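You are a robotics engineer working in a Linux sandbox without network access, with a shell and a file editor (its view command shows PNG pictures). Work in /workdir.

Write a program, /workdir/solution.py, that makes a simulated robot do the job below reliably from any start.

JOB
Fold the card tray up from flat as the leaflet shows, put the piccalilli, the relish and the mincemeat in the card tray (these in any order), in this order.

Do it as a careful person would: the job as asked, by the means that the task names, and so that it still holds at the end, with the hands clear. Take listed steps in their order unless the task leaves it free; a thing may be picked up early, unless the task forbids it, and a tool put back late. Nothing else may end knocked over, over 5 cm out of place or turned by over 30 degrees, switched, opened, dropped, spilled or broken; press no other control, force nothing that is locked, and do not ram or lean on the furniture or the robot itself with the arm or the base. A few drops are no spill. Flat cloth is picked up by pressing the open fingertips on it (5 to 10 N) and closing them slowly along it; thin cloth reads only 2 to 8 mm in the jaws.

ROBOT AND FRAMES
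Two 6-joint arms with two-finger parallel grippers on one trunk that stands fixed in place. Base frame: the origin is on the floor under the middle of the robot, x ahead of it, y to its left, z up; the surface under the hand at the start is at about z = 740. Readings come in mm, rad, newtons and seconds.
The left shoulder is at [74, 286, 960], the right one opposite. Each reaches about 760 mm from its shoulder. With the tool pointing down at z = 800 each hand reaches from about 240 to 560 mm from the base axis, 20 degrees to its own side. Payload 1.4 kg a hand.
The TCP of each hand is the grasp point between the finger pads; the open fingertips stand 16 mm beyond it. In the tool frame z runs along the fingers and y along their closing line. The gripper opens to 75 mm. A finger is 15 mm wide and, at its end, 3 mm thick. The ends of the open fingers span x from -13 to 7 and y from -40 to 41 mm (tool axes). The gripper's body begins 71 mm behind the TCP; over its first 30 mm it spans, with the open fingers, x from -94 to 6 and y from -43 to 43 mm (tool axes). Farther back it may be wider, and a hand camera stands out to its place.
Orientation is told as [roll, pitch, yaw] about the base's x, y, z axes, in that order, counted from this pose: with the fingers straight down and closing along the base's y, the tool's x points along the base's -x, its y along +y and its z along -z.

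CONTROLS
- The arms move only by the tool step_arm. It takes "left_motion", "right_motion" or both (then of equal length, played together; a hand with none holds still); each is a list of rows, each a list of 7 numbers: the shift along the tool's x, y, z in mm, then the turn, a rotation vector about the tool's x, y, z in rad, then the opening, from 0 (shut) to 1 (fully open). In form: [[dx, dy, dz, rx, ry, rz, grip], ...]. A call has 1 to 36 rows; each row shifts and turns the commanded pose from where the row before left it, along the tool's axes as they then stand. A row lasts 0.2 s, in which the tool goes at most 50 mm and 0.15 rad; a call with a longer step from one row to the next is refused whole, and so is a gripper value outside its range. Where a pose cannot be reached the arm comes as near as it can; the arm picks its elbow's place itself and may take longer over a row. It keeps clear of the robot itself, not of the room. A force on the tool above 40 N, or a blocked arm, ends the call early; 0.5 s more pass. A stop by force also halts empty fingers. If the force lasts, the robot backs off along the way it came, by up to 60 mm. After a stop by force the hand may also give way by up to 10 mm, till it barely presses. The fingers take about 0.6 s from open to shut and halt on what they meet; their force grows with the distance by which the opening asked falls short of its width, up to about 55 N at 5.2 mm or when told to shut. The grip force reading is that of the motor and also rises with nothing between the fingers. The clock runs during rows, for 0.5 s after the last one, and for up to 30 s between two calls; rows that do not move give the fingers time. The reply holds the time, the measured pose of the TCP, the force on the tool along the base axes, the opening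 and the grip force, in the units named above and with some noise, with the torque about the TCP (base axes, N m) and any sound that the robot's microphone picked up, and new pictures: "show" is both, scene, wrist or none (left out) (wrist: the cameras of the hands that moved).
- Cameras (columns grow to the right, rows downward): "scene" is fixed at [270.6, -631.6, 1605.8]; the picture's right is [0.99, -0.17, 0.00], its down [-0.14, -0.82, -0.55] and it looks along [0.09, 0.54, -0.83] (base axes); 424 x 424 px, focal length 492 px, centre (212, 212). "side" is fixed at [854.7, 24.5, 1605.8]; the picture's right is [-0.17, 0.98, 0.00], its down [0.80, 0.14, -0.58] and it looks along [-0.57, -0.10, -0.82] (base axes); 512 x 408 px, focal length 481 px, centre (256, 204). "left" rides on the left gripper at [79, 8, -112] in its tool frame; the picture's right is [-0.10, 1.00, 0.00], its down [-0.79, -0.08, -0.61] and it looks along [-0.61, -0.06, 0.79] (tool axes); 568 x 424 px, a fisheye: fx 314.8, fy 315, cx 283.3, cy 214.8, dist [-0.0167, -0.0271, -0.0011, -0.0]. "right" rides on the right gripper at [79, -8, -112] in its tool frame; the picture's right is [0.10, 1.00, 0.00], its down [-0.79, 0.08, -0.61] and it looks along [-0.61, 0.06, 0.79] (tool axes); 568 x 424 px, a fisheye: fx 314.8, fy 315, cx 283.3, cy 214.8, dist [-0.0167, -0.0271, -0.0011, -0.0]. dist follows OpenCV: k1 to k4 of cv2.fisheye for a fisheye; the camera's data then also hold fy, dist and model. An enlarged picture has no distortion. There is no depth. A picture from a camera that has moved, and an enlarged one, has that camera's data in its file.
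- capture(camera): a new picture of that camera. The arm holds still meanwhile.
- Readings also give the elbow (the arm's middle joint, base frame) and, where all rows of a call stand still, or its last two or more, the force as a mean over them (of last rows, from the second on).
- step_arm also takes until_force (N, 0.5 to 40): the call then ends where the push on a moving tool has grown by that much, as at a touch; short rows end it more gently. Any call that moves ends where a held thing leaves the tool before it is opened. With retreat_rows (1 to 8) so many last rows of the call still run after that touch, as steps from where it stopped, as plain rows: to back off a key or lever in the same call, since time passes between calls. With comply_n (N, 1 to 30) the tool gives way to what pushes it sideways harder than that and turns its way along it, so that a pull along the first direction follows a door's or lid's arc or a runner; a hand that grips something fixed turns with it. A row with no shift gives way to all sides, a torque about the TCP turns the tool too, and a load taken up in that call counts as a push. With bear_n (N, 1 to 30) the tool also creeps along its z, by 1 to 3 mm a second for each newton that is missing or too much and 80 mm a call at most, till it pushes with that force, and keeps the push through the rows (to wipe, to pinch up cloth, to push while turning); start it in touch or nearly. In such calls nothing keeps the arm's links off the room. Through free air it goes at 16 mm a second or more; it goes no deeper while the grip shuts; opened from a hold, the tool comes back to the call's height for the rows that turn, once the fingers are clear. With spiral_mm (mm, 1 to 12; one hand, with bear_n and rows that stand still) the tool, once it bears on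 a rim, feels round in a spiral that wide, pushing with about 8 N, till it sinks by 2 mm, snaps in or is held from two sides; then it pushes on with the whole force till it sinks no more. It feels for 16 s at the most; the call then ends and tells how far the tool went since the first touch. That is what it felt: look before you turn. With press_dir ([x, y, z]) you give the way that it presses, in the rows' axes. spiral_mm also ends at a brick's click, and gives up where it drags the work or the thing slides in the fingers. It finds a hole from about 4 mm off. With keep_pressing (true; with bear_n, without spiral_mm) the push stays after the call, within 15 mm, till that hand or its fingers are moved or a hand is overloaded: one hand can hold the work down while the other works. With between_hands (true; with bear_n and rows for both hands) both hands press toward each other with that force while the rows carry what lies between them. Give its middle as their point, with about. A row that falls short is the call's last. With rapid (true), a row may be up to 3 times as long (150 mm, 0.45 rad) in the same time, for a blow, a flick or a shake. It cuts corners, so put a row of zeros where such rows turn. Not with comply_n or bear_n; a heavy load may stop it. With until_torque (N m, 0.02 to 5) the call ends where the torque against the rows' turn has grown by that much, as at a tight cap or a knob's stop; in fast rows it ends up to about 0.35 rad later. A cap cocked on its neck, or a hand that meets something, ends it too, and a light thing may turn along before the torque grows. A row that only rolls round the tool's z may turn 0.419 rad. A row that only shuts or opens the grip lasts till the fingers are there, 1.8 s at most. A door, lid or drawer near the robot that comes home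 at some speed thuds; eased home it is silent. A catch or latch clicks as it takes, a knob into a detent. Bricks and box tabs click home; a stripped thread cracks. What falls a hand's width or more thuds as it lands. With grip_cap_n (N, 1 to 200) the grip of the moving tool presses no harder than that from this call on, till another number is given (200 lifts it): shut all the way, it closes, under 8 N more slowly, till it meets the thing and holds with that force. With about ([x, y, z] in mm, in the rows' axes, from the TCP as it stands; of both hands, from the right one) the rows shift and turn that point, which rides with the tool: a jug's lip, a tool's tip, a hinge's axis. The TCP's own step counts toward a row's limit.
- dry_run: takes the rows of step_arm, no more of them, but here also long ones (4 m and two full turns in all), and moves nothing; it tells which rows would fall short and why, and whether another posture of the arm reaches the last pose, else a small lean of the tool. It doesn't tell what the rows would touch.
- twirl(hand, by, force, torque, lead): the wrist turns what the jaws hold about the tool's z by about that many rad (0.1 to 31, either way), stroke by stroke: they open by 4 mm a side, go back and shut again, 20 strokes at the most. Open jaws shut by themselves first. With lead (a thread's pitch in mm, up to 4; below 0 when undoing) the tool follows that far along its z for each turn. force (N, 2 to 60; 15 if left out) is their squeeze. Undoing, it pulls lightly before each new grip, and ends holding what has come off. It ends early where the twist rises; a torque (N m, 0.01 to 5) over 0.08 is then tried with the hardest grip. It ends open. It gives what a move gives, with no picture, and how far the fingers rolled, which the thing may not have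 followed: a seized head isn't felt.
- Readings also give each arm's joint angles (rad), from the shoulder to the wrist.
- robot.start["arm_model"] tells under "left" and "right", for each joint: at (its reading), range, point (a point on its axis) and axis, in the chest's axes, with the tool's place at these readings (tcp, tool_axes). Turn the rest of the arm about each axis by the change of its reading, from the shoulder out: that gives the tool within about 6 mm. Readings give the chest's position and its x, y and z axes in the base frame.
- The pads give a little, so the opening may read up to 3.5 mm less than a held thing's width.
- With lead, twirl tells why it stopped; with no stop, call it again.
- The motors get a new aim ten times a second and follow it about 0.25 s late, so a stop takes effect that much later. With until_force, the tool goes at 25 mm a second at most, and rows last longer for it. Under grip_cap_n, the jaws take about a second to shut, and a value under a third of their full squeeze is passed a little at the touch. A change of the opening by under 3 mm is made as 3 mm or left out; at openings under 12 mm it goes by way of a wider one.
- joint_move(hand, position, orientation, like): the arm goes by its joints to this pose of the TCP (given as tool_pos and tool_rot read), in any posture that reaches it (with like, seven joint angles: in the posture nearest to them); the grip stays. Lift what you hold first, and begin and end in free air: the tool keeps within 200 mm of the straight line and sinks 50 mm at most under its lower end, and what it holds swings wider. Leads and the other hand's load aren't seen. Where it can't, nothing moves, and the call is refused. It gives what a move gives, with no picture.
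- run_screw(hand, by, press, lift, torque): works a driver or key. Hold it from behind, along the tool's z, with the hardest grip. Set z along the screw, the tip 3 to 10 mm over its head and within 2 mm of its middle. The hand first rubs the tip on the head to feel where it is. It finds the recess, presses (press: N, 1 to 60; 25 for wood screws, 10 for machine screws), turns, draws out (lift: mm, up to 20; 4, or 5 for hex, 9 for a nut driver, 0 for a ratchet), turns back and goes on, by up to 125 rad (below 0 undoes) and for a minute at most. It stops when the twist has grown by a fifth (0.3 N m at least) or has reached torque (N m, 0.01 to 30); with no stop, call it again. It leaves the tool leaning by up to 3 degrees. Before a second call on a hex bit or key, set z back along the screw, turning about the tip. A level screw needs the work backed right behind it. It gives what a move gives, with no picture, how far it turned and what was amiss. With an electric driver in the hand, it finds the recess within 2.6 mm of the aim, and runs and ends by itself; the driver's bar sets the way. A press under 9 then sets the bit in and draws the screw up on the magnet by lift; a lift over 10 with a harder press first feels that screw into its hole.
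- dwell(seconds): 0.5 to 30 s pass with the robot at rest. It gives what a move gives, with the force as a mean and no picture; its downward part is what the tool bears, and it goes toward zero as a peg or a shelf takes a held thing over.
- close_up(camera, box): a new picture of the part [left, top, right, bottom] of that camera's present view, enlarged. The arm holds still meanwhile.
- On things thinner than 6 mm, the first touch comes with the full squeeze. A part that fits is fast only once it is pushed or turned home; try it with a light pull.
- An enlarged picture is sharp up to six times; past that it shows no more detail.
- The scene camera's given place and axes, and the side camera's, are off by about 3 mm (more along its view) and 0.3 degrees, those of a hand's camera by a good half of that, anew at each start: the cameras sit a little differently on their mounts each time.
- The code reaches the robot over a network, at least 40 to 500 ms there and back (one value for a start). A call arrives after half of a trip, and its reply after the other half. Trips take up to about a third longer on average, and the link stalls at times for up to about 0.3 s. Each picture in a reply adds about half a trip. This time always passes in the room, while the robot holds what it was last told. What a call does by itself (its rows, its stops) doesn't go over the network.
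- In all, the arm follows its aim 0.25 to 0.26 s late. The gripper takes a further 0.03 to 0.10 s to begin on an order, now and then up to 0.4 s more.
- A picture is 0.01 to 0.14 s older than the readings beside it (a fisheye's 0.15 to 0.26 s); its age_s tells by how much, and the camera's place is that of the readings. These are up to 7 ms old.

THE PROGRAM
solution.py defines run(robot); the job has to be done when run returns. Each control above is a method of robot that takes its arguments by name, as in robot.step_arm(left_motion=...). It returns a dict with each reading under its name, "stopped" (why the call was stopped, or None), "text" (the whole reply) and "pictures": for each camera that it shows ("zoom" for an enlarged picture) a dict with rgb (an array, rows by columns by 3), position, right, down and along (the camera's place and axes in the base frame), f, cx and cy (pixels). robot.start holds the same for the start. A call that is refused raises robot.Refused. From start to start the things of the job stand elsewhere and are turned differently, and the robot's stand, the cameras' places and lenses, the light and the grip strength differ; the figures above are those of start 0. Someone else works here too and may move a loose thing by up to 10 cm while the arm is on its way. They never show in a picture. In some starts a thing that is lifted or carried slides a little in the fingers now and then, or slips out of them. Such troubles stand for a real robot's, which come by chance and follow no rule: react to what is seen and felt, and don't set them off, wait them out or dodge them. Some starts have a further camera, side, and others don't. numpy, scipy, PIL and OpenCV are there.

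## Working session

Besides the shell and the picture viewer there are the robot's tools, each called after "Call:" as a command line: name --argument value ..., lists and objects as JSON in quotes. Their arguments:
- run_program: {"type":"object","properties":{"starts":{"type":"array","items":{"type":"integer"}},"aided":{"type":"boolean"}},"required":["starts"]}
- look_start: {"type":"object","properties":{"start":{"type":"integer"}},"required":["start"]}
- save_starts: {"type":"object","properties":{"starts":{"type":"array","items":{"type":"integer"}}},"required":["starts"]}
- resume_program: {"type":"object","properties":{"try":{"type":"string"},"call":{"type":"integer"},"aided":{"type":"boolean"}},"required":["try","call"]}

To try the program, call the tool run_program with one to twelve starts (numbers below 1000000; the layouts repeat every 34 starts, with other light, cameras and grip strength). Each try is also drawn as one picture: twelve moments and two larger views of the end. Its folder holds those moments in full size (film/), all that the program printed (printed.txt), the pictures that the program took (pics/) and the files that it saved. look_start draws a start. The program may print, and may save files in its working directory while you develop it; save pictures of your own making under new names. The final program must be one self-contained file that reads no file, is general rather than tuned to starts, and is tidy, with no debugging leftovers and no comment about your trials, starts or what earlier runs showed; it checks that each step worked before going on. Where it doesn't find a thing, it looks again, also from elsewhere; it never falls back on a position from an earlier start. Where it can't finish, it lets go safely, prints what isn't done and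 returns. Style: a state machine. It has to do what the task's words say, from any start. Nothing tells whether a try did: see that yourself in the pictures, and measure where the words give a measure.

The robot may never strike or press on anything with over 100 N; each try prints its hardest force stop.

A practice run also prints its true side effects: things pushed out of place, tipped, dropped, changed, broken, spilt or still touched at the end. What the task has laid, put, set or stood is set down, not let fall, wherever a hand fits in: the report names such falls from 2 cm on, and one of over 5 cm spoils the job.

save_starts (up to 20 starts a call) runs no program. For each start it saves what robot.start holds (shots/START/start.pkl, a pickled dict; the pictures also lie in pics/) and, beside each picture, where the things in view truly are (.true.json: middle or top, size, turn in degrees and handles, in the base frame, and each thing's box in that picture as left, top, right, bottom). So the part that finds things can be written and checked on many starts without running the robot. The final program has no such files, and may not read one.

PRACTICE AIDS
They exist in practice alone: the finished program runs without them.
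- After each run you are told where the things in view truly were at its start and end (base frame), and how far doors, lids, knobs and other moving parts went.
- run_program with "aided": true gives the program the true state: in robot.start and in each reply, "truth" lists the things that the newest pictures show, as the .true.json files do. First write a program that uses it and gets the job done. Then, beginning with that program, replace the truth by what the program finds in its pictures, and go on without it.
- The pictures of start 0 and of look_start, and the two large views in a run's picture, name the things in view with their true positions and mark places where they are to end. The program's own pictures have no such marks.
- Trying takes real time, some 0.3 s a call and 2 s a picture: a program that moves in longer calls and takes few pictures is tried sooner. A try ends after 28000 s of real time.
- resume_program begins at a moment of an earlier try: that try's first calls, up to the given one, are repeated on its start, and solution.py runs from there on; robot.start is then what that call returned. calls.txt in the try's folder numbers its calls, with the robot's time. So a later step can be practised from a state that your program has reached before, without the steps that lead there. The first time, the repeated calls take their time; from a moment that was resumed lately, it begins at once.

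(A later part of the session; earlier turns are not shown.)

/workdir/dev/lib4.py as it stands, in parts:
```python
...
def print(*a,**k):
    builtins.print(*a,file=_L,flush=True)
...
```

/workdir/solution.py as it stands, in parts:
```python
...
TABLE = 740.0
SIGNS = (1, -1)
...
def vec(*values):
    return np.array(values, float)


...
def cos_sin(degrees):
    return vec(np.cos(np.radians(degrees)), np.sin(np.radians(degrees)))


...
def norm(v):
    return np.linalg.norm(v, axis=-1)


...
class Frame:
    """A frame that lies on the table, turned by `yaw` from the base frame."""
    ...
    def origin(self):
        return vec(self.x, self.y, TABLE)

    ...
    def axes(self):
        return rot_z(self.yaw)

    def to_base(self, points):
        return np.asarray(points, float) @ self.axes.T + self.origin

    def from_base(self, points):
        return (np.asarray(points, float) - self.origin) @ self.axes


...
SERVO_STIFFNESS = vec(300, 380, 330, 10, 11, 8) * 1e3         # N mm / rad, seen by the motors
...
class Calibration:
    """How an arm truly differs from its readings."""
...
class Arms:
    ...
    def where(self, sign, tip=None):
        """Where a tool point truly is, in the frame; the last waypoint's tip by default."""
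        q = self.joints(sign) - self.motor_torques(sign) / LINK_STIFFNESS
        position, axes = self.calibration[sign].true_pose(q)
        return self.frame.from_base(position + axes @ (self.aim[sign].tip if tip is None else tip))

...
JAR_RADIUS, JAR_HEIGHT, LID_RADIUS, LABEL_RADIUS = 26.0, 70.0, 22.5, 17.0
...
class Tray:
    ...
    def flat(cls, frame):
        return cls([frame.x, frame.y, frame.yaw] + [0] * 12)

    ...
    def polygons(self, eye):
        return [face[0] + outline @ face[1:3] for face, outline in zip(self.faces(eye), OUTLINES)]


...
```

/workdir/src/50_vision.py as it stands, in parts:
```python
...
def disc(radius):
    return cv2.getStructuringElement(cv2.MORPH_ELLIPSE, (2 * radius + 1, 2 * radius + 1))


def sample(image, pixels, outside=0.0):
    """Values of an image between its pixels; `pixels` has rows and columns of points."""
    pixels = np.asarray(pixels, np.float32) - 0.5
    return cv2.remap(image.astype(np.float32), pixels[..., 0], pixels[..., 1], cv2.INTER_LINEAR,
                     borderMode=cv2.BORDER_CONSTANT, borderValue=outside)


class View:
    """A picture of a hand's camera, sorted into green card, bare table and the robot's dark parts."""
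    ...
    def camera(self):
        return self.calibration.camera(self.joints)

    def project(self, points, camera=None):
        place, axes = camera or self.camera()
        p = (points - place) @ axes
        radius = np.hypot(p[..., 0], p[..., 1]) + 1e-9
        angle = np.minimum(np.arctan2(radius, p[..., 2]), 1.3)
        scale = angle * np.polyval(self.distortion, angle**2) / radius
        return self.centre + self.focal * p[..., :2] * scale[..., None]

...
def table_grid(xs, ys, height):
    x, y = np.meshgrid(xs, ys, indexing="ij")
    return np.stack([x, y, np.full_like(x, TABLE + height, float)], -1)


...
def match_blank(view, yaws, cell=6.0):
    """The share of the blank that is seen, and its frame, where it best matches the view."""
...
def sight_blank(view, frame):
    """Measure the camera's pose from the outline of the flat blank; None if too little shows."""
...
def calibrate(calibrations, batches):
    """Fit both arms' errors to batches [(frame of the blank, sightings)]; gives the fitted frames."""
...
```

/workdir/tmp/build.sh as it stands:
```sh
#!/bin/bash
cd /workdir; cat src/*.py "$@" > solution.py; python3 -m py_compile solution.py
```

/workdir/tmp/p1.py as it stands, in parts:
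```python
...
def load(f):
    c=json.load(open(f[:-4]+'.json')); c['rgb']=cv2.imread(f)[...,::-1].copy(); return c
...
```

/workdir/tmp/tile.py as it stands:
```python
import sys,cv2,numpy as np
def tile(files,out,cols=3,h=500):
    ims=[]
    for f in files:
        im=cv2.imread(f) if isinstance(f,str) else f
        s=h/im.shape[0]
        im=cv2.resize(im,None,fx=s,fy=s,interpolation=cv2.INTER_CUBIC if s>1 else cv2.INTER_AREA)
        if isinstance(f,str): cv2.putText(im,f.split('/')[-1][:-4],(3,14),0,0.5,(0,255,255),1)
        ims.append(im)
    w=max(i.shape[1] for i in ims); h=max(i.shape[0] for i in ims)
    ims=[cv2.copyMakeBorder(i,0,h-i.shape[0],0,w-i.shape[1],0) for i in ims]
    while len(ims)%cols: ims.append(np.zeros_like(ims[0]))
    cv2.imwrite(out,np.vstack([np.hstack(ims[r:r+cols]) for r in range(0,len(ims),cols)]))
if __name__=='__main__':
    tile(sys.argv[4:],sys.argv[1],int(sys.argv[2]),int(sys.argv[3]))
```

Call:
run_program --starts '[5,16,19,21,26,30,33,11]' --aided true

```text
start 5: the program ran to its end; ended at 24 s after 15 calls; force stops 0; side effects: none; picture: runs/074_start5/film.png
truly, at the start (base frame, mm): card tray middle [495.0, 38.0, 741.0], turned 105.0 degrees; piccalilli middle [405.0, 299.0, 775.0], turned 145.0 degrees; card tray inside top [491.0, 37.0, 743.0], turned 105.0 degrees; relish middle [681.0, -352.0, 775.0], turned 19.0 degrees; mincemeat middle [564.0, -259.0, 775.0], turned 144.0 degrees; card tray right back ear middle [384.0, 147.0, 741.0], turned to -0.0 degrees (shut 90.0, open 0.0); card tray back wall middle [417.0, 17.0, 741.0], turned to -0.0 degrees (shut 90.0, open 0.0); card tray right outer wall middle [459.0, 171.0, 741.0], turned to 0.0 degrees (shut 90.0, open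 0.0); card tray right wall top middle [452.0, 197.0, 741.0], turned to -0.0 degrees (shut 90.0, open 0.0); card tray right inner wall middle [445.0, 223.0, 741.0], turned to -0.0 degrees (shut 90.0, open 0.0); card tray right front ear middle [537.0, 188.0, 741.0], turned to 0.0 degrees (shut 90.0, open 0.0); card tray left back ear middle [452.0, -112.0, 741.0], turned to 0.0 degrees (shut 90.0, open 0.0); card tray front wall middle [573.0, 58.0, 741.0], turned to -0.0 degrees (shut 90.0, open 0.0); card tray left outer wall middle [530.0, -95.0, 741.0], turned to 0.0 degrees (shut 90.0, open 0.0); card tray left wall top middle [537.0, -122.0, 741.0], turned to -0.0 degrees (shut 90.0, open 0.0); card tray left front ear middle [605.0, -72.0, 741.0], turned to -0.0 degrees (shut 90.0, open 0.0)
truly, at the end (base frame, mm): card tray middle [495.0, 38.0, 741.0], turned 105.0 degrees; piccalilli middle [405.0, 299.0, 775.0], turned 145.0 degrees; card tray inside top [491.0, 37.0, 743.0], turned 105.0 degrees; relish middle [681.0, -352.0, 775.0], turned 19.0 degrees; mincemeat middle [564.0, -259.0, 775.0], turned 144.0 degrees; card tray right back ear middle [384.0, 147.0, 741.0], turned to -0.0 degrees (shut 90.0, open 0.0); card tray right inner wall middle [445.0, 223.0, 741.0], turned to -0.0 degrees (shut 90.0, open 0.0); card tray right wall top middle [452.0, 197.0, 741.0], turned to -0.0 degrees (shut 90.0, open 0.0); card tray right outer wall middle [459.0, 171.0, 741.0], turned to 0.0 degrees (shut 90.0, open 0.0); card tray left back ear middle [452.0, -112.0, 741.0], turned to 0.0 degrees (shut 90.0, open 0.0); card tray back wall middle [417.0, 17.0, 741.0], turned to -0.0 degrees (shut 90.0, open 0.0); card tray right front ear middle [537.0, 188.0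, 741.0], turned to 0.0 degrees (shut 90.0, open 0.0); card tray left inner wall middle [544.0, -148.0, 741.0], turned to -0.0 degrees (shut 90.0, open 0.0); card tray left wall top middle [537.0, -122.0, 741.0], turned to -0.0 degrees (shut 90.0, open 0.0); card tray left outer wall middle [530.0, -95.0, 741.0], turned to 0.0 degrees (shut 90.0, open 0.0); card tray front wall middle [573.0, 58.0, 741.0], turned to -0.0 degrees (shut 90.0, open 0.0)
truly, parts that move: card tray right back ear turns from 90 (shut) to 0 (open) degrees: -0 at the start, -0 to -0 on the way, -0 at the end; card tray back wall turns from 90 (shut) to 0 (open) degrees: -0 at the start, -0 to -0 on the way, -0 at the end; card tray right outer wall turns from 90 (shut) to 0 (open) degrees: 0 at the start, 0 to 0 on the way, 0 at the end; card tray right wall top turns from 90 (shut) to 0 (open) degrees: -0 at the start, -0 to -0 on the way, -0 at the end; card tray right inner wall turns from 90 (shut) to 0 (open) degrees: -0 at the start, -0 to -0 on the way, -0 at the end; card tray right front ear turns from 90 (shut) to 0 (open) degrees: 0 at the start, 0 to 0 on the way, 0 at the end; card tray left back ear turns from 90 (shut) to 0 (open) degrees: 0 at the start, 0 to 0 on the way, 0 at the end; card tray front wall turns from 90 (shut) to 0 (open) degrees: -0 at the start, -0 to -0 on the way, -0 at the end

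start 16: the program ran to its end; ended at 16 s after 15 calls; force stops 0; side effects: none; picture: runs/074_start16/film.png
truly, at the start (base frame, mm): card tray middle [423.0, -80.0, 741.0], turned -88.0 degrees; piccalilli middle [611.0, 129.0, 775.0], turned -23.0 degrees; card tray inside top [427.0, -80.0, 743.0], turned -88.0 degrees; relish middle [663.0, -196.0, 775.0], turned 135.0 degrees; mincemeat middle [625.0, 16.0, 775.0], turned 20.0 degrees; card tray right front ear middle [349.0, -217.0, 741.0], turned to 0.0 degrees (shut 90.0, open 0.0); card tray right outer wall middle [428.0, -217.0, 741.0], turned to 0.0 degrees (shut 90.0, open 0.0); card tray right wall top middle [429.0, -244.0, 741.0], turned to -0.0 degrees (shut 90.0, open 0.0); card tray front wall middle [342.0, -83.0, 741.0], turned to -0.0 degrees (shut 90.0, open 0.0); card tray right inner wall middle [431.0, -271.0, 741.0], turned to -0.0 degrees (shut 90.0, open 0.0); card tray right back ear middle [507.0, -211.0, 741.0], turned to -0.0 degrees (shut 90.0, open 0.0); card tray back wall middle [503.0, -76.0, 741.0], turned to -0.0 degrees (shut 90.0, open 0.0); card tray left front ear middle [338.0, 51.0, 741.0], turned to -0.0 degrees (shut 90.0, open 0.0); card tray left outer wall middle [417.0, 58.0, 741.0], turned to 0.0 degrees (shut 90.0, open 0.0); card tray left wall top middle [416.0, 85.0, 741.0], turned to -0.0 degrees (shut 90.0, open 0.0); card tray left inner wall middle [415.0, 112.0, 741.0], turned to -0.0 degrees (shut 90.0, open 0.0)
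truly, at the end (base frame, mm): card tray middle [423.0, -80.0, 741.0], turned -88.0 degrees; piccalilli middle [611.0, 129.0, 775.0], turned -23.0 degrees; card tray inside top [427.0, -80.0, 743.0], turned -88.0 degrees; relish middle [663.0, -196.0, 775.0], turned 135.0 degrees; mincemeat middle [625.0, 16.0, 775.0], turned 20.0 degrees; card tray right front ear middle [349.0, -217.0, 741.0], turned to 0.0 degrees (shut 90.0, open 0.0); card tray right outer wall middle [428.0, -217.0, 741.0], turned to 0.0 degrees (shut 90.0, open 0.0); card tray right wall top middle [429.0, -244.0, 741.0], turned to -0.0 degrees (shut 90.0, open 0.0); card tray front wall middle [342.0, -83.0, 741.0], turned to -0.0 degrees (shut 90.0, open 0.0); card tray right inner wall middle [431.0, -271.0, 741.0], turned to -0.0 degrees (shut 90.0, open 0.0); card tray left inner wall middle [415.0, 112.0, 741.0], turned to -0.0 degrees (shut 90.0, open 0.0); card tray left front ear middle [338.0, 51.0, 741.0], turned to -0.0 degrees (shut 90.0, open 0.0); card tray left wall top middle [416.0, 85.0, 741.0], turned to -0.0 degrees (shut 90.0, open 0.0); card tray left outer wall middle [417.0, 58.0, 741.0], turned to 0.0 degrees (shut 90.0, open 0.0); card tray right back ear middle [507.0, -211.0, 741.0], turned to -0.0 degrees (shut 90.0, open 0.0); card tray back wall middle [503.0, -76.0, 741.0], turned to -0.0 degrees (shut 90.0, open 0.0)
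truly, parts that move: card tray right front ear turns from 90 (shut) to 0 (open) degrees: 0 at the start, 0 to 0 on the way, 0 at the end; card tray right outer wall turns from 90 (shut) to 0 (open) degrees: 0 at the start, 0 to 0 on the way, 0 at the end; card tray right wall top turns from 90 (shut) to 0 (open) degrees: -0 at the start, -0 to -0 on the way, -0 at the end; card tray front wall turns from 90 (shut) to 0 (open) degrees: -0 at the start, -0 to -0 on the way, -0 at the end; card tray right inner wall turns from 90 (shut) to 0 (open) degrees: -0 at the start, -0 to -0 on the way, -0 at the end; card tray right back ear turns from 90 (shut) to 0 (open) degrees: -0 at the start, -0 to -0 on the way, -0 at the end; card tray back wall turns from 90 (shut) to 0 (open) degrees: -0 at the start, -0 to -0 on the way, -0 at the end; card tray left front ear turns from 90 (shut) to 0 (open) degrees: -0 at the start, -0 to -0 on the way, -0 at the end

start 19: the program ran to its end; ended at 22 s after 15 calls; force stops 0; side effects: none; picture: runs/074_start19/film.png
truly, at the start (base frame, mm): card tray middle [361.0, 47.0, 741.0], turned -97.0 degrees; piccalilli middle [249.0, 272.0, 775.0], turned -60.0 degrees; card tray inside top [365.0, 47.0, 743.0], turned -97.0 degrees; relish middle [277.0, -186.0, 775.0], turned 92.0 degrees; mincemeat middle [601.0, -155.0, 775.0], turned 21.0 degrees; card tray left front ear middle [299.0, 191.0, 741.0], turned to -0.0 degrees (shut 90.0, open 0.0); card tray front wall middle [281.0, 58.0, 741.0], turned to -0.0 degrees (shut 90.0, open 0.0); card tray left outer wall middle [378.0, 184.0, 741.0], turned to 0.0 degrees (shut 90.0, open 0.0); card tray left wall top middle [382.0, 211.0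, 741.0], turned to -0.0 degrees (shut 90.0, open 0.0); card tray left inner wall middle [385.0, 238.0, 741.0], turned to -0.0 degrees (shut 90.0, open 0.0); card tray right wall top middle [339.0, -116.0, 741.0], turned to -0.0 degrees (shut 90.0, open 0.0); card tray right inner wall middle [336.0, -143.0, 741.0], turned to -0.0 degrees (shut 90.0, open 0.0); card tray right outer wall middle [343.0, -89.0, 741.0], turned to 0.0 degrees (shut 90.0, open 0.0); card tray left back ear middle [457.0, 171.0, 741.0], turned to 0.0 degrees (shut 90.0, open 0.0); card tray right front ear middle [265.0, -76.0, 741.0], turned to 0.0 degrees (shut 90.0, open 0.0); card tray back wall middle [441.0, 37.0, 741.0], turned to -0.0 degrees (shut 90.0, open 0.0)
truly, at the end (base frame, mm): card tray middle [361.0, 47.0, 741.0], turned -97.0 degrees; piccalilli middle [249.0, 272.0, 775.0], turned -60.0 degrees; card tray inside top [365.0, 47.0, 743.0], turned -97.0 degrees; relish middle [277.0, -186.0, 775.0], turned 92.0 degrees; mincemeat middle [601.0, -155.0, 775.0], turned 21.0 degrees; card tray left front ear middle [299.0, 191.0, 741.0], turned to -0.0 degrees (shut 90.0, open 0.0); card tray right inner wall middle [336.0, -143.0, 741.0], turned to -0.0 degrees (shut 90.0, open 0.0); card tray left outer wall middle [378.0, 184.0, 741.0], turned to 0.0 degrees (shut 90.0, open 0.0); card tray left wall top middle [382.0, 211.0, 741.0], turned to -0.0 degrees (shut 90.0, open 0.0); card tray left inner wall middle [385.0, 238.0, 741.0], turned to -0.0 degrees (shut 90.0, open 0.0); card tray right wall top middle [339.0, -116.0, 741.0], turned to -0.0 degrees (shut 90.0, open 0.0); card tray right outer wall middle [343.0, -89.0, 741.0], turned to 0.0 degrees (shut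 90.0, open 0.0); card tray right front ear middle [265.0, -76.0, 741.0], turned to 0.0 degrees (shut 90.0, open 0.0); card tray left back ear middle [457.0, 171.0, 741.0], turned to 0.0 degrees (shut 90.0, open 0.0); card tray right back ear middle [422.0, -96.0, 741.0], turned to -0.0 degrees (shut 90.0, open 0.0); card tray front wall middle [281.0, 58.0, 741.0], turned to -0.0 degrees (shut 90.0, open 0.0)
truly, parts that move: card tray left front ear turns from 90 (shut) to 0 (open) degrees: -0 at the start, -0 to -0 on the way, -0 at the end; card tray front wall turns from 90 (shut) to 0 (open) degrees: -0 at the start, -0 to -0 on the way, -0 at the end; card tray left outer wall turns from 90 (shut) to 0 (open) degrees: 0 at the start, 0 to 0 on the way, 0 at the end; card tray left wall top turns from 90 (shut) to 0 (open) degrees: -0 at the start, -0 to -0 on the way, -0 at the end; card tray left inner wall turns from 90 (shut) to 0 (open) degrees: -0 at the start, -0 to -0 on the way, -0 at the end; card tray right wall top turns from 90 (shut) to 0 (open) degrees: -0 at the start, -0 to -0 on the way, -0 at the end; card tray right inner wall turns from 90 (shut) to 0 (open) degrees: -0 at the start, -0 to -0 on the way, -0 at the end; card tray right outer wall turns from 90 (shut) to 0 (open) degrees: 0 at the start, 0 to 0 on the way, 0 at the end

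start 21: the program ran to its end; ended at 16 s after 15 calls; force stops 0; side effects: none; picture: runs/074_start21/film.png
truly, at the start (base frame, mm): card tray middle [389.0, 172.0, 741.0], turned -63.0 degrees; piccalilli middle [359.0, 447.0, 775.0], turned 180.0 degrees; card tray inside top [392.0, 174.0, 743.0], turned -63.0 degrees; relish middle [359.0, -104.0, 775.0], turned 109.0 degrees; mincemeat middle [591.0, -245.0, 775.0], turned 48.0 degrees; card tray left outer wall middle [326.0, 295.0, 741.0], turned to 0.0 degrees (shut 90.0, open 0.0); card tray left wall top middle [313.0, 319.0, 741.0], turned to -0.0 degrees (shut 90.0, open 0.0); card tray left front ear middle [257.0, 256.0, 741.0], turned to -0.0 degrees (shut 90.0, open 0.0); card tray left inner wall middle [301.0, 343.0, 741.0], turned to -0.0 degrees (shut 90.0, open 0.0); card tray left back ear middle [398.0, 328.0, 741.0], turned to 0.0 degrees (shut 90.0, open 0.0); card tray front wall middle [317.0, 135.0, 741.0], turned to -0.0 degrees (shut 90.0, open 0.0); card tray back wall middle [461.0, 209.0, 741.0], turned to -0.0 degrees (shut 90.0, open 0.0); card tray right outer wall middle [452.0, 50.0, 741.0], turned to 0.0 degrees (shut 90.0, open 0.0); card tray right front ear middle [380.0, 16.0, 741.0], turned to 0.0 degrees (shut 90.0, open 0.0); card tray right back ear middle [521.0, 89.0, 741.0], turned to -0.0 degrees (shut 90.0, open 0.0); card tray right wall top middle [464.0, 26.0, 741.0], turned to -0.0 degrees (shut 90.0, open 0.0)
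truly, at the end (base frame, mm): card tray middle [389.0, 172.0, 741.0], turned -63.0 degrees; piccalilli middle [359.0, 447.0, 775.0], turned 180.0 degrees; card tray inside top [392.0, 174.0, 743.0], turned -63.0 degrees; relish middle [359.0, -104.0, 775.0], turned 109.0 degrees; mincemeat middle [591.0, -245.0, 775.0], turned 48.0 degrees; card tray front wall middle [317.0, 135.0, 741.0], turned to -0.0 degrees (shut 90.0, open 0.0); card tray left front ear middle [257.0, 256.0, 741.0], turned to -0.0 degrees (shut 90.0, open 0.0); card tray left outer wall middle [326.0, 295.0, 741.0], turned to 0.0 degrees (shut 90.0, open 0.0); card tray left wall top middle [313.0, 319.0, 741.0], turned to -0.0 degrees (shut 90.0, open 0.0); card tray back wall middle [461.0, 209.0, 741.0], turned to -0.0 degrees (shut 90.0, open 0.0); card tray left inner wall middle [301.0, 343.0, 741.0], turned to -0.0 degrees (shut 90.0, open 0.0); card tray left back ear middle [398.0, 328.0, 741.0], turned to 0.0 degrees (shut 90.0, open 0.0); card tray right front ear middle [380.0, 16.0, 741.0], turned to 0.0 degrees (shut 90.0, open 0.0); card tray right outer wall middle [452.0, 50.0, 741.0], turned to 0.0 degrees (shut 90.0, open 0.0); card tray right wall top middle [464.0, 26.0, 741.0], turned to -0.0 degrees (shut 90.0, open 0.0); card tray right back ear middle [521.0, 89.0, 741.0], turned to -0.0 degrees (shut 90.0, open 0.0)
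truly, parts that move: card tray left outer wall turns from 90 (shut) to 0 (open) degrees: 0 at the start, 0 to 0 on the way, 0 at the end; card tray left wall top turns from 90 (shut) to 0 (open) degrees: -0 at the start, -0 to -0 on the way, -0 at the end; card tray left front ear turns from 90 (shut) to 0 (open) degrees: -0 at the start, -0 to -0 on the way, -0 at the end; card tray left inner wall turns from 90 (shut) to 0 (open) degrees: -0 at the start, -0 to -0 on the way, -0 at the end; card tray left back ear turns from 90 (shut) to 0 (open) degrees: 0 at the start, 0 to 0 on the way, 0 at the end; card tray front wall turns from 90 (shut) to 0 (open) degrees: -0 at the start, -0 to -0 on the way, -0 at the end; card tray back wall turns from 90 (shut) to 0 (open) degrees: -0 at the start, -0 to -0 on the way, -0 at the end; card tray right outer wall turns from 90 (shut) to 0 (open) degrees: 0 at the start, 0 to 0 on the way, 0 at the end

start 26: the program ran to its end; ended at 17 s after 15 calls; force stops 0; side effects: none; picture: runs/074_start26/film.png
truly, at the start (base frame, mm): card tray middle [457.0, 208.0, 741.0], turned 69.0 degrees; piccalilli middle [436.0, 487.0, 775.0], turned 19.0 degrees; card tray inside top [453.0, 209.0, 743.0], turned 69.0 degrees; relish middle [488.0, -236.0, 775.0], turned -41.0 degrees; mincemeat middle [482.0, -129.0, 775.0], turned 156.0 degrees; card tray back wall middle [381.0, 236.0, 741.0], turned to -0.0 degrees (shut 90.0, open 0.0); card tray right back ear middle [430.0, 362.0, 741.0], turned to -0.0 degrees (shut 90.0, open 0.0); card tray left back ear middle [335.0, 110.0, 741.0], turned to 0.0 degrees (shut 90.0, open 0.0); card tray right outer wall middle [506.0, 336.0, 741.0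], turned to 0.0 degrees (shut 90.0, open 0.0); card tray right wall top middle [515.0, 362.0, 741.0], turned to -0.0 degrees (shut 90.0, open 0.0); card tray left outer wall middle [408.0, 79.0, 741.0], turned to 0.0 degrees (shut 90.0, open 0.0); card tray right inner wall middle [525.0, 387.0, 741.0], turned to -0.0 degrees (shut 90.0, open 0.0); card tray front wall middle [532.0, 179.0, 741.0], turned to -0.0 degrees (shut 90.0, open 0.0); card tray left wall top middle [399.0, 54.0, 741.0], turned to -0.0 degrees (shut 90.0, open 0.0); card tray left inner wall middle [389.0, 29.0, 741.0], turned to -0.0 degrees (shut 90.0, open 0.0); card tray right front ear middle [579.0, 306.0, 741.0], turned to 0.0 degrees (shut 90.0, open 0.0)
truly, at the end (base frame, mm): card tray middle [457.0, 208.0, 741.0], turned 69.0 degrees; piccalilli middle [436.0, 487.0, 775.0], turned 19.0 degrees; card tray inside top [453.0, 209.0, 743.0], turned 69.0 degrees; relish middle [488.0, -236.0, 775.0], turned -41.0 degrees; mincemeat middle [482.0, -129.0, 775.0], turned 156.0 degrees; card tray back wall middle [381.0, 236.0, 741.0], turned to -0.0 degrees (shut 90.0, open 0.0); card tray left back ear middle [335.0, 110.0, 741.0], turned to 0.0 degrees (shut 90.0, open 0.0); card tray left outer wall middle [408.0, 79.0, 741.0], turned to 0.0 degrees (shut 90.0, open 0.0); card tray left wall top middle [399.0, 54.0, 741.0], turned to -0.0 degrees (shut 90.0, open 0.0); card tray left inner wall middle [389.0, 29.0, 741.0], turned to -0.0 degrees (shut 90.0, open 0.0); card tray right back ear middle [430.0, 362.0, 741.0], turned to -0.0 degrees (shut 90.0, open 0.0); card tray front wall middle [532.0, 179.0, 741.0], turned to -0.0 degrees (shut 90.0, open 0.0); card tray left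 front ear middle [484.0, 54.0, 741.0], turned to -0.0 degrees (shut 90.0, open 0.0); card tray right outer wall middle [506.0, 336.0, 741.0], turned to 0.0 degrees (shut 90.0, open 0.0); card tray right wall top middle [515.0, 362.0, 741.0], turned to -0.0 degrees (shut 90.0, open 0.0); card tray right inner wall middle [525.0, 387.0, 741.0], turned to -0.0 degrees (shut 90.0, open 0.0)
truly, parts that move: card tray back wall turns from 90 (shut) to 0 (open) degrees: -0 at the start, -0 to -0 on the way, -0 at the end; card tray right back ear turns from 90 (shut) to 0 (open) degrees: -0 at the start, -0 to -0 on the way, -0 at the end; card tray left back ear turns from 90 (shut) to 0 (open) degrees: 0 at the start, 0 to 0 on the way, 0 at the end; card tray right outer wall turns from 90 (shut) to 0 (open) degrees: 0 at the start, 0 to 0 on the way, 0 at the end; card tray right wall top turns from 90 (shut) to 0 (open) degrees: -0 at the start, -0 to -0 on the way, -0 at the end; card tray left outer wall turns from 90 (shut) to 0 (open) degrees: 0 at the start, 0 to 0 on the way, 0 at the end; card tray right inner wall turns from 90 (shut) to 0 (open) degrees: -0 at the start, -0 to -0 on the way, -0 at the end; card tray front wall turns from 90 (shut) to 0 (open) degrees: -0 at the start, -0 to -0 on the way, -0 at the end

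start 30: the program ran to its end; ended at 25 s after 15 calls; force stops 0; side effects: none; picture: runs/074_start30/film.png
truly, at the start (base frame, mm): card tray middle [502.0, 97.0, 741.0], turned -148.0 degrees; piccalilli middle [459.0, 375.0, 775.0], turned 102.0 degrees; card tray inside top [504.0, 94.0, 743.0], turned -148.0 degrees; relish middle [571.0, -283.0, 775.0], turned 72.0 degrees; mincemeat middle [450.0, -145.0, 775.0], turned 125.0 degrees; card tray right front ear middle [346.0, 92.0, 741.0], turned to 0.0 degrees (shut 90.0, open 0.0); card tray right outer wall middle [386.0, 23.0, 741.0], turned to 0.0 degrees (shut 90.0, open 0.0); card tray right wall top middle [363.0, 9.0, 741.0], turned to -0.0 degrees (shut 90.0, open 0.0); card tray right inner wall middle [341.0, -6.0, 741.0], turned to -0.0 degrees (shut 90.0, open 0.0); card tray front wall middle [459.0, 165.0, 741.0], turned to -0.0 degrees (shut 90.0, open 0.0); card tray right back ear middle [431.0, -42.0, 741.0], turned to -0.0 degrees (shut 90.0, open 0.0); card tray back wall middle [546.0, 29.0, 741.0], turned to -0.0 degrees (shut 90.0, open 0.0); card tray left front ear middle [573.0, 236.0, 741.0], turned to -0.0 degrees (shut 90.0, open 0.0); card tray left outer wall middle [618.0, 171.0, 741.0], turned to 0.0 degrees (shut 90.0, open 0.0); card tray left wall top middle [641.0, 186.0, 741.0], turned to -0.0 degrees (shut 90.0, open 0.0); card tray left back ear middle [658.0, 102.0, 741.0], turned to 0.0 degrees (shut 90.0, open 0.0)
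truly, at the end (base frame, mm): card tray middle [502.0, 97.0, 741.0], turned -148.0 degrees; piccalilli middle [459.0, 375.0, 775.0], turned 102.0 degrees; card tray inside top [504.0, 94.0, 743.0], turned -148.0 degrees; relish middle [571.0, -283.0, 775.0], turned 72.0 degrees; mincemeat middle [450.0, -145.0, 775.0], turned 125.0 degrees; card tray right front ear middle [346.0, 92.0, 741.0], turned to 0.0 degrees (shut 90.0, open 0.0); card tray front wall middle [459.0, 165.0, 741.0], turned to -0.0 degrees (shut 90.0, open 0.0); card tray right outer wall middle [386.0, 23.0, 741.0], turned to 0.0 degrees (shut 90.0, open 0.0); card tray right wall top middle [363.0, 9.0, 741.0], turned to -0.0 degrees (shut 90.0, open 0.0); card tray right back ear middle [431.0, -42.0, 741.0], turned to -0.0 degrees (shut 90.0, open 0.0); card tray right inner wall middle [341.0, -6.0, 741.0], turned to -0.0 degrees (shut 90.0, open 0.0); card tray left front ear middle [573.0, 236.0, 741.0], turned to -0.0 degrees (shut 90.0, open 0.0); card tray back wall middle [546.0, 29.0, 741.0], turned to -0.0 degrees (shut 90.0, open 0.0); card tray left outer wall middle [618.0, 171.0, 741.0], turned to 0.0 degrees (shut 90.0, open 0.0); card tray left wall top middle [641.0, 186.0, 741.0], turned to -0.0 degrees (shut 90.0, open 0.0); card tray left inner wall middle [664.0, 200.0, 741.0], turned to -0.0 degrees (shut 90.0, open 0.0)
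truly, parts that move: card tray right front ear turns from 90 (shut) to 0 (open) degrees: 0 at the start, 0 to 0 on the way, 0 at the end; card tray right outer wall turns from 90 (shut) to 0 (open) degrees: 0 at the start, 0 to 0 on the way, 0 at the end; card tray right wall top turns from 90 (shut) to 0 (open) degrees: -0 at the start, -0 to -0 on the way, -0 at the end; card tray right inner wall turns from 90 (shut) to 0 (open) degrees: -0 at the start, -0 to -0 on the way, -0 at the end; card tray front wall turns from 90 (shut) to 0 (open) degrees: -0 at the start, -0 to -0 on the way, -0 at the end; card tray right back ear turns from 90 (shut) to 0 (open) degrees: -0 at the start, -0 to -0 on the way, -0 at the end; card tray back wall turns from 90 (shut) to 0 (open) degrees: -0 at the start, -0 to -0 on the way, -0 at the end; card tray left front ear turns from 90 (shut) to 0 (open) degrees: -0 at the start, -0 to -0 on the way, -0 at the end

start 33: the program ran to its end; ended at 17 s after 15 calls; force stops 0; side effects: none; picture: runs/074_start33/film.png
truly, at the start (base frame, mm): card tray middle [526.0, 78.0, 741.0], turned -97.0 degrees; piccalilli middle [442.0, 331.0, 775.0], turned 66.0 degrees; card tray inside top [530.0, 78.0, 743.0], turned -97.0 degrees; relish middle [490.0, -299.0, 775.0], turned -32.0 degrees; mincemeat middle [686.0, -191.0, 775.0], turned 73.0 degrees; card tray front wall middle [446.0, 88.0, 741.0], turned to -0.0 degrees (shut 90.0, open 0.0); card tray left front ear middle [465.0, 222.0, 741.0], turned to -0.0 degrees (shut 90.0, open 0.0); card tray right front ear middle [430.0, -45.0, 741.0], turned to 0.0 degrees (shut 90.0, open 0.0); card tray left outer wall middle [544.0, 214.0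, 741.0], turned to 0.0 degrees (shut 90.0, open 0.0); card tray left wall top middle [547.0, 242.0, 741.0], turned to -0.0 degrees (shut 90.0, open 0.0); card tray left inner wall middle [551.0, 268.0, 741.0], turned to -0.0 degrees (shut 90.0, open 0.0); card tray right outer wall middle [508.0, -58.0, 741.0], turned to 0.0 degrees (shut 90.0, open 0.0); card tray right wall top middle [505.0, -85.0, 741.0], turned to -0.0 degrees (shut 90.0, open 0.0); card tray back wall middle [606.0, 68.0, 741.0], turned to -0.0 degrees (shut 90.0, open 0.0); card tray left back ear middle [622.0, 201.0, 741.0], turned to 0.0 degrees (shut 90.0, open 0.0); card tray right inner wall middle [501.0, -112.0, 741.0], turned to -0.0 degrees (shut 90.0, open 0.0)
truly, at the end (base frame, mm): card tray middle [526.0, 78.0, 741.0], turned -97.0 degrees; piccalilli middle [442.0, 331.0, 775.0], turned 66.0 degrees; card tray inside top [530.0, 78.0, 743.0], turned -97.0 degrees; relish middle [490.0, -299.0, 775.0], turned -32.0 degrees; mincemeat middle [686.0, -191.0, 775.0], turned 73.0 degrees; card tray left front ear middle [465.0, 222.0, 741.0], turned to -0.0 degrees (shut 90.0, open 0.0); card tray front wall middle [446.0, 88.0, 741.0], turned to -0.0 degrees (shut 90.0, open 0.0); card tray right front ear middle [430.0, -45.0, 741.0], turned to 0.0 degrees (shut 90.0, open 0.0); card tray right inner wall middle [501.0, -112.0, 741.0], turned to -0.0 degrees (shut 90.0, open 0.0); card tray right wall top middle [505.0, -85.0, 741.0], turned to -0.0 degrees (shut 90.0, open 0.0); card tray left outer wall middle [544.0, 214.0, 741.0], turned to 0.0 degrees (shut 90.0, open 0.0); card tray left wall top middle [547.0, 242.0, 741.0], turned to -0.0 degrees (shut 90.0, open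 0.0); card tray right outer wall middle [508.0, -58.0, 741.0], turned to 0.0 degrees (shut 90.0, open 0.0); card tray left inner wall middle [551.0, 268.0, 741.0], turned to -0.0 degrees (shut 90.0, open 0.0); card tray right back ear middle [587.0, -65.0, 741.0], turned to -0.0 degrees (shut 90.0, open 0.0); card tray left back ear middle [622.0, 201.0, 741.0], turned to 0.0 degrees (shut 90.0, open 0.0)
truly, parts that move: card tray front wall turns from 90 (shut) to 0 (open) degrees: -0 at the start, -0 to -0 on the way, -0 at the end; card tray left front ear turns from 90 (shut) to 0 (open) degrees: -0 at the start, -0 to -0 on the way, -0 at the end; card tray right front ear turns from 90 (shut) to 0 (open) degrees: 0 at the start, 0 to 0 on the way, 0 at the end; card tray left outer wall turns from 90 (shut) to 0 (open) degrees: 0 at the start, 0 to 0 on the way, 0 at the end; card tray left wall top turns from 90 (shut) to 0 (open) degrees: -0 at the start, -0 to -0 on the way, -0 at the end; card tray left inner wall turns from 90 (shut) to 0 (open) degrees: -0 at the start, -0 to -0 on the way, -0 at the end; card tray right outer wall turns from 90 (shut) to 0 (open) degrees: 0 at the start, 0 to 0 on the way, 0 at the end; card tray right wall top turns from 90 (shut) to 0 (open) degrees: -0 at the start, -0 to -0 on the way, -0 at the end

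start 11: the program ran to its end; ended at 20 s after 15 calls; force stops 0; side effects: none; picture: runs/074_start11/film.png
truly, at the start (base frame, mm): card tray middle [463.0, 48.0, 741.0], turned 119.0 degrees; piccalilli middle [284.0, 295.0, 775.0], turned 19.0 degrees; card tray inside top [460.0, 46.0, 743.0], turned 119.0 degrees; relish middle [431.0, -182.0, 775.0], turned -33.0 degrees; mincemeat middle [298.0, 12.0, 775.0], turned 35.0 degrees; card tray right inner wall middle [372.0, 217.0, 741.0], turned to -0.0 degrees (shut 90.0, open 0.0); card tray right wall top middle [385.0, 193.0, 741.0], turned to -0.0 degrees (shut 90.0, open 0.0); card tray right outer wall middle [398.0, 169.0, 741.0], turned to 0.0 degrees (shut 90.0, open 0.0); card tray right back ear middle [330.0, 128.0, 741.0], turned to -0.0 degrees (shut 90.0, open 0.0); card tray right front ear middle [469.0, 204.0, 741.0], turned to 0.0 degrees (shut 90.0, open 0.0); card tray left back ear middle [458.0, -108.0, 741.0], turned to 0.0 degrees (shut 90.0, open 0.0); card tray back wall middle [392.0, 10.0, 741.0], turned to -0.0 degrees (shut 90.0, open 0.0); card tray left outer wall middle [529.0, -73.0, 741.0], turned to 0.0 degrees (shut 90.0, open 0.0); card tray left wall top middle [542.0, -97.0, 741.0], turned to -0.0 degrees (shut 90.0, open 0.0); card tray front wall middle [534.0, 87.0, 741.0], turned to -0.0 degrees (shut 90.0, open 0.0); card tray left inner wall middle [555.0, -120.0, 741.0], turned to -0.0 degrees (shut 90.0, open 0.0)
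truly, at the end (base frame, mm): card tray middle [463.0, 48.0, 741.0], turned 119.0 degrees; piccalilli middle [284.0, 295.0, 775.0], turned 19.0 degrees; card tray inside top [460.0, 46.0, 743.0], turned 119.0 degrees; relish middle [431.0, -182.0, 775.0], turned -33.0 degrees; mincemeat middle [298.0, 12.0, 775.0], turned 35.0 degrees; card tray right inner wall middle [372.0, 217.0, 741.0], turned to -0.0 degrees (shut 90.0, open 0.0); card tray right wall top middle [385.0, 193.0, 741.0], turned to -0.0 degrees (shut 90.0, open 0.0); card tray right back ear middle [330.0, 128.0, 741.0], turned to -0.0 degrees (shut 90.0, open 0.0); card tray right outer wall middle [398.0, 169.0, 741.0], turned to 0.0 degrees (shut 90.0, open 0.0); card tray right front ear middle [469.0, 204.0, 741.0], turned to 0.0 degrees (shut 90.0, open 0.0); card tray left back ear middle [458.0, -108.0, 741.0], turned to 0.0 degrees (shut 90.0, open 0.0); card tray back wall middle [392.0, 10.0, 741.0], turned to -0.0 degrees (shut 90.0, open 0.0); card tray left wall top middle [542.0, -97.0, 741.0], turned to -0.0 degrees (shut 90.0, open 0.0); card tray left outer wall middle [529.0, -73.0, 741.0], turned to 0.0 degrees (shut 90.0, open 0.0); card tray left inner wall middle [555.0, -120.0, 741.0], turned to -0.0 degrees (shut 90.0, open 0.0); card tray front wall middle [534.0, 87.0, 741.0], turned to -0.0 degrees (shut 90.0, open 0.0)
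truly, parts that move: card tray right inner wall turns from 90 (shut) to 0 (open) degrees: -0 at the start, -0 to -0 on the way, -0 at the end; card tray right wall top turns from 90 (shut) to 0 (open) degrees: -0 at the start, -0 to -0 on the way, -0 at the end; card tray right outer wall turns from 90 (shut) to 0 (open) degrees: 0 at the start, 0 to 0 on the way, 0 at the end; card tray right back ear turns from 90 (shut) to 0 (open) degrees: -0 at the start, -0 to -0 on the way, -0 at the end; card tray right front ear turns from 90 (shut) to 0 (open) degrees: 0 at the start, 0 to 0 on the way, 0 at the end; card tray left back ear turns from 90 (shut) to 0 (open) degrees: 0 at the start, 0 to 0 on the way, 0 at the end; card tray back wall turns from 90 (shut) to 0 (open) degrees: -0 at the start, -0 to -0 on the way, -0 at the end; card tray left outer wall turns from 90 (shut) to 0 (open) degrees: 0 at the start, 0 to 0 on the way, 0 at the end
```

```bash
cd /workdir
cat >> src/50_vision.py <<'E'
def find_blank(views):
    """The flat blank's frame and the sightings of it, from views that may be badly calibrated."""
    share, frame = max((match_blank(view, np.arange(-90, 90, 6)) for view in views), key=lambda m: m[0])
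    if share < 0.5:
        return None, []
    sightings = []
    for view in views:
        share, own = match_blank(view, frame.yaw + np.arange(-12, 13, 3))
        if share > 0.35 and norm(own.origin - frame.origin) < 110:
            sightings.append(sight_blank(view, own))
    return frame, [seen for seen in sightings if seen]


def find_lids(view, xs, ys, floor=0.0):
    """The round white labels on jars that stand on `floor`: rows of x, y and contrast."""
    grid = table_grid(xs, ys, floor + JAR_HEIGHT)
    pixels = view.project(grid)
    blue = cv2.GaussianBlur(sample(np.log(view.blue), pixels), (0, 0), 0.7)
    usable = sample(~view.hidden & ~view.card, pixels) > 0.9
    cell = xs[1] - xs[0]

    def at(image, radius, angle):
        shift = np.float32([[1, 0, 0], [0, 1, 0]])
        shift[:, 2] = -radius / cell * cos_sin(angle)[::-1]
        return cv2.warpAffine(image, shift, image.shape[::-1], borderMode=cv2.BORDER_REPLICATE)

    steps = np.sort([at(blue, LABEL_RADIUS - 3, a) - at(blue, LABEL_RADIUS + 2.5, a) for a in range(0, 360, 22)], 0)
    score = np.where(cv2.blur(usable.astype(np.float32), (15, 15)) > 0.7, steps[1:5].mean(0), 0)
    peaks = np.argwhere((score > 0.12) & (score == ndimage.maximum_filter(score, int(30 / cell))))
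    return [(*centre_of_label(view, grid[i, j]), score[i, j]) for i, j in peaks]


def centre_of_label(view, guess):
    """The middle of a lid's label, from its rim all round."""
    rays = np.array([[*cos_sin(a), 0] for a in range(0, 360, 12)])
    radii = LABEL_RADIUS + np.arange(-5, 5.01, 0.5)
    blue = sample(view.blue, view.project(guess + rays[:, None] * radii[None, :, None]))
    rim = radii[2 + (blue[:, :-4] - blue[:, 4:]).argmax(1)]
    fit = least_squares(lambda x: rays[:, :2] @ x[:2] + x[2] - rim, vec(0, 0, LABEL_RADIUS), loss="soft_l1")
    return guess[:2] + fit.x[:2]


def find_jars(views, xs, ys, floor=0.0):
    """Places of jars, the surest first, each with the sum of its contrasts in the views."""
    lids = np.array([lid for view in views for lid in find_lids(view, xs, ys, floor)]).reshape(-1, 3)
    jars = []
    while len(lids):
        near = norm(lids[:, None, :2] - lids[None, :, :2]) < 14
        best = (near @ lids[:, 2]).argmax()
        group = lids[near[best]]
        jars.append((np.average(group[:, :2], 0, group[:, 2]), group[:, 2].sum()))
        lids = lids[norm(lids[:, :2] - jars[-1][0]) > 40]
    return jars


class Room:
    """Where the table is bare, and how high whatever stands behind that may be."""
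    CELL = 4.0
    XS, YS = np.arange(100, 860, CELL), np.arange(-720, 720, CELL)

    def __init__(self, views, blank, jars):
        grid = table_grid(self.XS, self.YS, 0)
        bare = np.zeros(grid.shape[:2], np.uint8)
        for view in views:
            seen = (sample(view.table, view.project(grid)) > 0.5).astype(np.uint8)
            bare |= cv2.morphologyEx(seen, cv2.MORPH_OPEN, disc(2))
        for polygon in Tray.flat(blank).polygons(vec(0, 0, 2 * TABLE)):
            cv2.fillPoly(bare, [np.round(self.cells(polygon)[::-1].T).astype(np.int32)], 1)
        for jar in jars:
            bare[norm(grid[..., :2] - jar) < JAR_RADIUS + 8] = 1
        bare = ndimage.binary_fill_holes(cv2.morphologyEx(bare, cv2.MORPH_CLOSE, disc(6)))
        parts = ndimage.label(ndimage.binary_opening(bare, disc(5)))[0]
        bare = parts == parts[tuple(np.round(self.cells(blank.origin)).astype(int))]
        self.inset = self.CELL * (ndimage.distance_transform_edt(bare) - ndimage.distance_transform_edt(~bare))
        behind = ~bare & np.maximum.accumulate(bare, 0)
        self.gap = self.CELL * ndimage.distance_transform_edt(~behind)
        self.height = np.minimum(350, 2.2 * self.CELL * np.cumsum(behind, 0))

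    def cells(self, points):
        points = np.asarray(points, float)
        return np.array([points[..., 0] - self.XS[0], points[..., 1] - self.YS[0]]) / self.CELL

    def read(self, layer, points):
        return ndimage.map_coordinates(layer, self.cells(np.atleast_2d(points)), order=1, mode="nearest")

    def support(self, points):
        """How far the points lie within the bare table."""
        return self.read(self.inset, points)

    def clearance(self, points):
        """About how far the points are from what stands behind the bare table."""
        points = np.atleast_2d(points)
        above = points[:, 2] - TABLE - self.read(self.height, points)
        return self.read(self.gap, points) + 0.4 * above


E
tmp/build.sh; cat > tmp/t2.py <<'E'
import sys,pickle,glob,time; sys.path[:0]=['/workdir','/workdir/tmp']
from solution import *
from tile import tile
np.set_printoptions(precision=1,suppress=True,linewidth=170)
ims=[]
for f in sorted(glob.glob('/workdir/runs/074*/survey.pkl')):
    truth,out,chk=pickle.load(open(f,'rb')); cal={s:Calibration(s) for s in SIGNS}; t0=time.time()
    views=[View(p,q,cal[s]) for s,q,p in out]; frame,S=find_blank(views); t1=time.time()
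    [frame]=calibrate(cal,[(frame,S)]); S=[x for x in (sight_blank(v,frame) for v in views) if x]; [frame]=calibrate(cal,[(frame,S)]); t2=time.time()
    T=truth['card tray']; tf=Frame(*T['centre'][:2],T['yaw']%180-90)
    e=[]
    for s in S:
        p,a=s.view.camera(); e.append(norm(p+250*a[:,2]-frame.to_base(s.place+250*s.axes[:,2])))
    jars=find_jars(views,np.arange(170,780,1.5),np.arange(-620,620,1.5)); t3=time.time()
    J=np.array([truth[n]['centre'] for n in('piccalilli','relish','mincemeat')])
    print(f.split('/')[3],[sum(s.view.calibration.sign==k for s in S) for k in SIGNS],frame.origin[:2]-tf.origin[:2],round(frame.yaw-tf.yaw,1),'res',np.array(e),'J4',[round(np.degrees(cal[s].values[3]),1) for s in SIGNS])
    print('   jars',[(round(min(norm(tf.from_base(J)[:,:2]-frame.from_base([*p,740])[:2])),1),round(w,1)) for p,w in jars[:5]],'t',np.diff([t0,t1,t2,t3]))
    room=Room(views,frame,[p for p,w in jars[:3]])
    g=table_grid(room.XS,room.YS,0); o=np.zeros(g.shape,np.float32)
    for (s,q,p),v in zip(out,views):
        im=np.stack([sample(p['rgb'][...,k],v.project(g)) for k in(2,1,0)],-1); o=np.where((im.sum(2)>o.sum(2))[...,None],im,o)
    o=o.astype(np.uint8); o[abs(room.inset)<5]=(255,0,0); o[(room.gap>0)&(room.gap<5)]=(0,0,255); ims.append(np.ascontiguousarray(o[::-1,::-1]))
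    d=np.array([np.degrees(q+t/SERVO_STIFFNESS-c) for q,t,c in chk]); d0=np.array([np.degrees(q-c) for q,t,c in chk])
print(np.round(10*d.std(0),2),np.round(10*d0.std(0),2))
tile(ims,'/workdir/tmp/a.png',3,280)
E
python3 tmp/t2.py
```

```text
074_start11 [5, 5] [-4.3 -1.6] -0.9 res [1.7 1.2 3.2 4.8 1.6 8.2 0.4 1.7 1.4 1.3] J4 [np.float64(-0.3), np.float64(3.4)]
   jars [(np.float64(2.0), np.float64(4.3)), (np.float64(3.4), np.float64(3.6)), (np.float64(2.7), np.float64(2.8)), (np.float64(55.5), np.float64(0.2))] t [2.3 3.3 1.5]
074_start16 [5, 5] [ 0.7 -4.8] -0.1 res [0.6 1.6 3.3 0.3 0.7 1.1 0.5 1.3 1.2 1.3] J4 [np.float64(-5.1), np.float64(5.2)]
   jars [(np.float64(2.6), np.float64(3.5)), (np.float64(5.8), np.float64(2.8)), (np.float64(4.6), np.float64(2.7)), (np.float64(64.8), np.float64(0.2))] t [2.2 3.3 1.4]
074_start19 [5, 5] [0.6 3.5] -0.2 res [1.5 2.1 2.9 3.7 3.2 3.3 0.9 0.7 1.1 2. ] J4 [np.float64(-0.4), np.float64(1.0)]
   jars [(np.float64(4.6), np.float64(3.6)), (np.float64(2.8), np.float64(2.2)), (np.float64(1.9), np.float64(1.8))] t [2.2 3.2 1.3]
074_start21 [5, 5] [ 4.6 -3. ] -0.2 res [ 2.   0.7  3.6 11.4  1.1  3.6  1.4  1.2  1.   1.7] J4 [np.float64(1.1), np.float64(-2.3)]
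   jars [(np.float64(0.4), np.float64(6.4)), (np.float64(2.2), np.float64(3.5)), (np.float64(1.4), np.float64(3.2)), (np.float64(295.3), np.float64(0.2)), (np.float64(414.7), np.float64(0.2))] t [2.  3.  1.3]
074_start26 [5, 5] [ 9.7 -1.6] -0.0 res [0.7 0.8 1.3 6.6 0.7 1.1 1.4 0.6 0.9 5.7] J4 [np.float64(-1.0), np.float64(-2.8)]
   jars [(np.float64(1.9), np.float64(7.0)), (np.float64(2.1), np.float64(3.3)), (np.float64(0.4), np.float64(2.4)), (np.float64(81.6), np.float64(0.5)), (np.float64(81.5), np.float64(0.4))] t [1.7 2.6 1.3]
074_start30 [5, 5] [11.6 -2.5] 0.2 res [0.3 0.8 2.3 2.4 0.3 3.5 0.9 0.2 1.1 2.4] J4 [np.float64(-1.8), np.float64(-3.1)]
   jars [(np.float64(1.2), np.float64(6.5)), (np.float64(2.1), np.float64(3.1)), (np.float64(2.6), np.float64(3.1)), (np.float64(267.8), np.float64(0.2)), (np.float64(81.6), np.float64(0.2))] t [2.1 2.8 1.3]
074_start33 [5, 4] [-10.2  -0.3] -0.3 res [2.  1.1 2.  0.5 1.5 0.8 1.7 1.1 1.6] J4 [np.float64(2.0), np.float64(3.4)]
   jars [(np.float64(3.9), np.float64(3.4)), (np.float64(2.0), np.float64(2.8)), (np.float64(4.1), np.float64(2.0)), (np.float64(345.5), np.float64(0.1))] t [1.9 2.7 1.4]
074_start5 [5, 5] [12.  -1.9] -0.3 res [2.  1.3 2.5 1.7 1.  3.6 0.5 0.9 1.7 1.4] J4 [np.float64(-1.7), np.float64(-3.1)]
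   jars [(np.float64(2.5), np.float64(3.7)), (np.float64(0.8), np.float64(3.0)), (np.float64(3.2), np.float64(2.2)), (np.float64(116.9), np.float64(0.2))] t [1.9 3.  1.3]
[ 1.5  2.8  2.9 49.5  5.1  9.2] [1.5 2.4 3.5 3.5 3.4 3. ]
```

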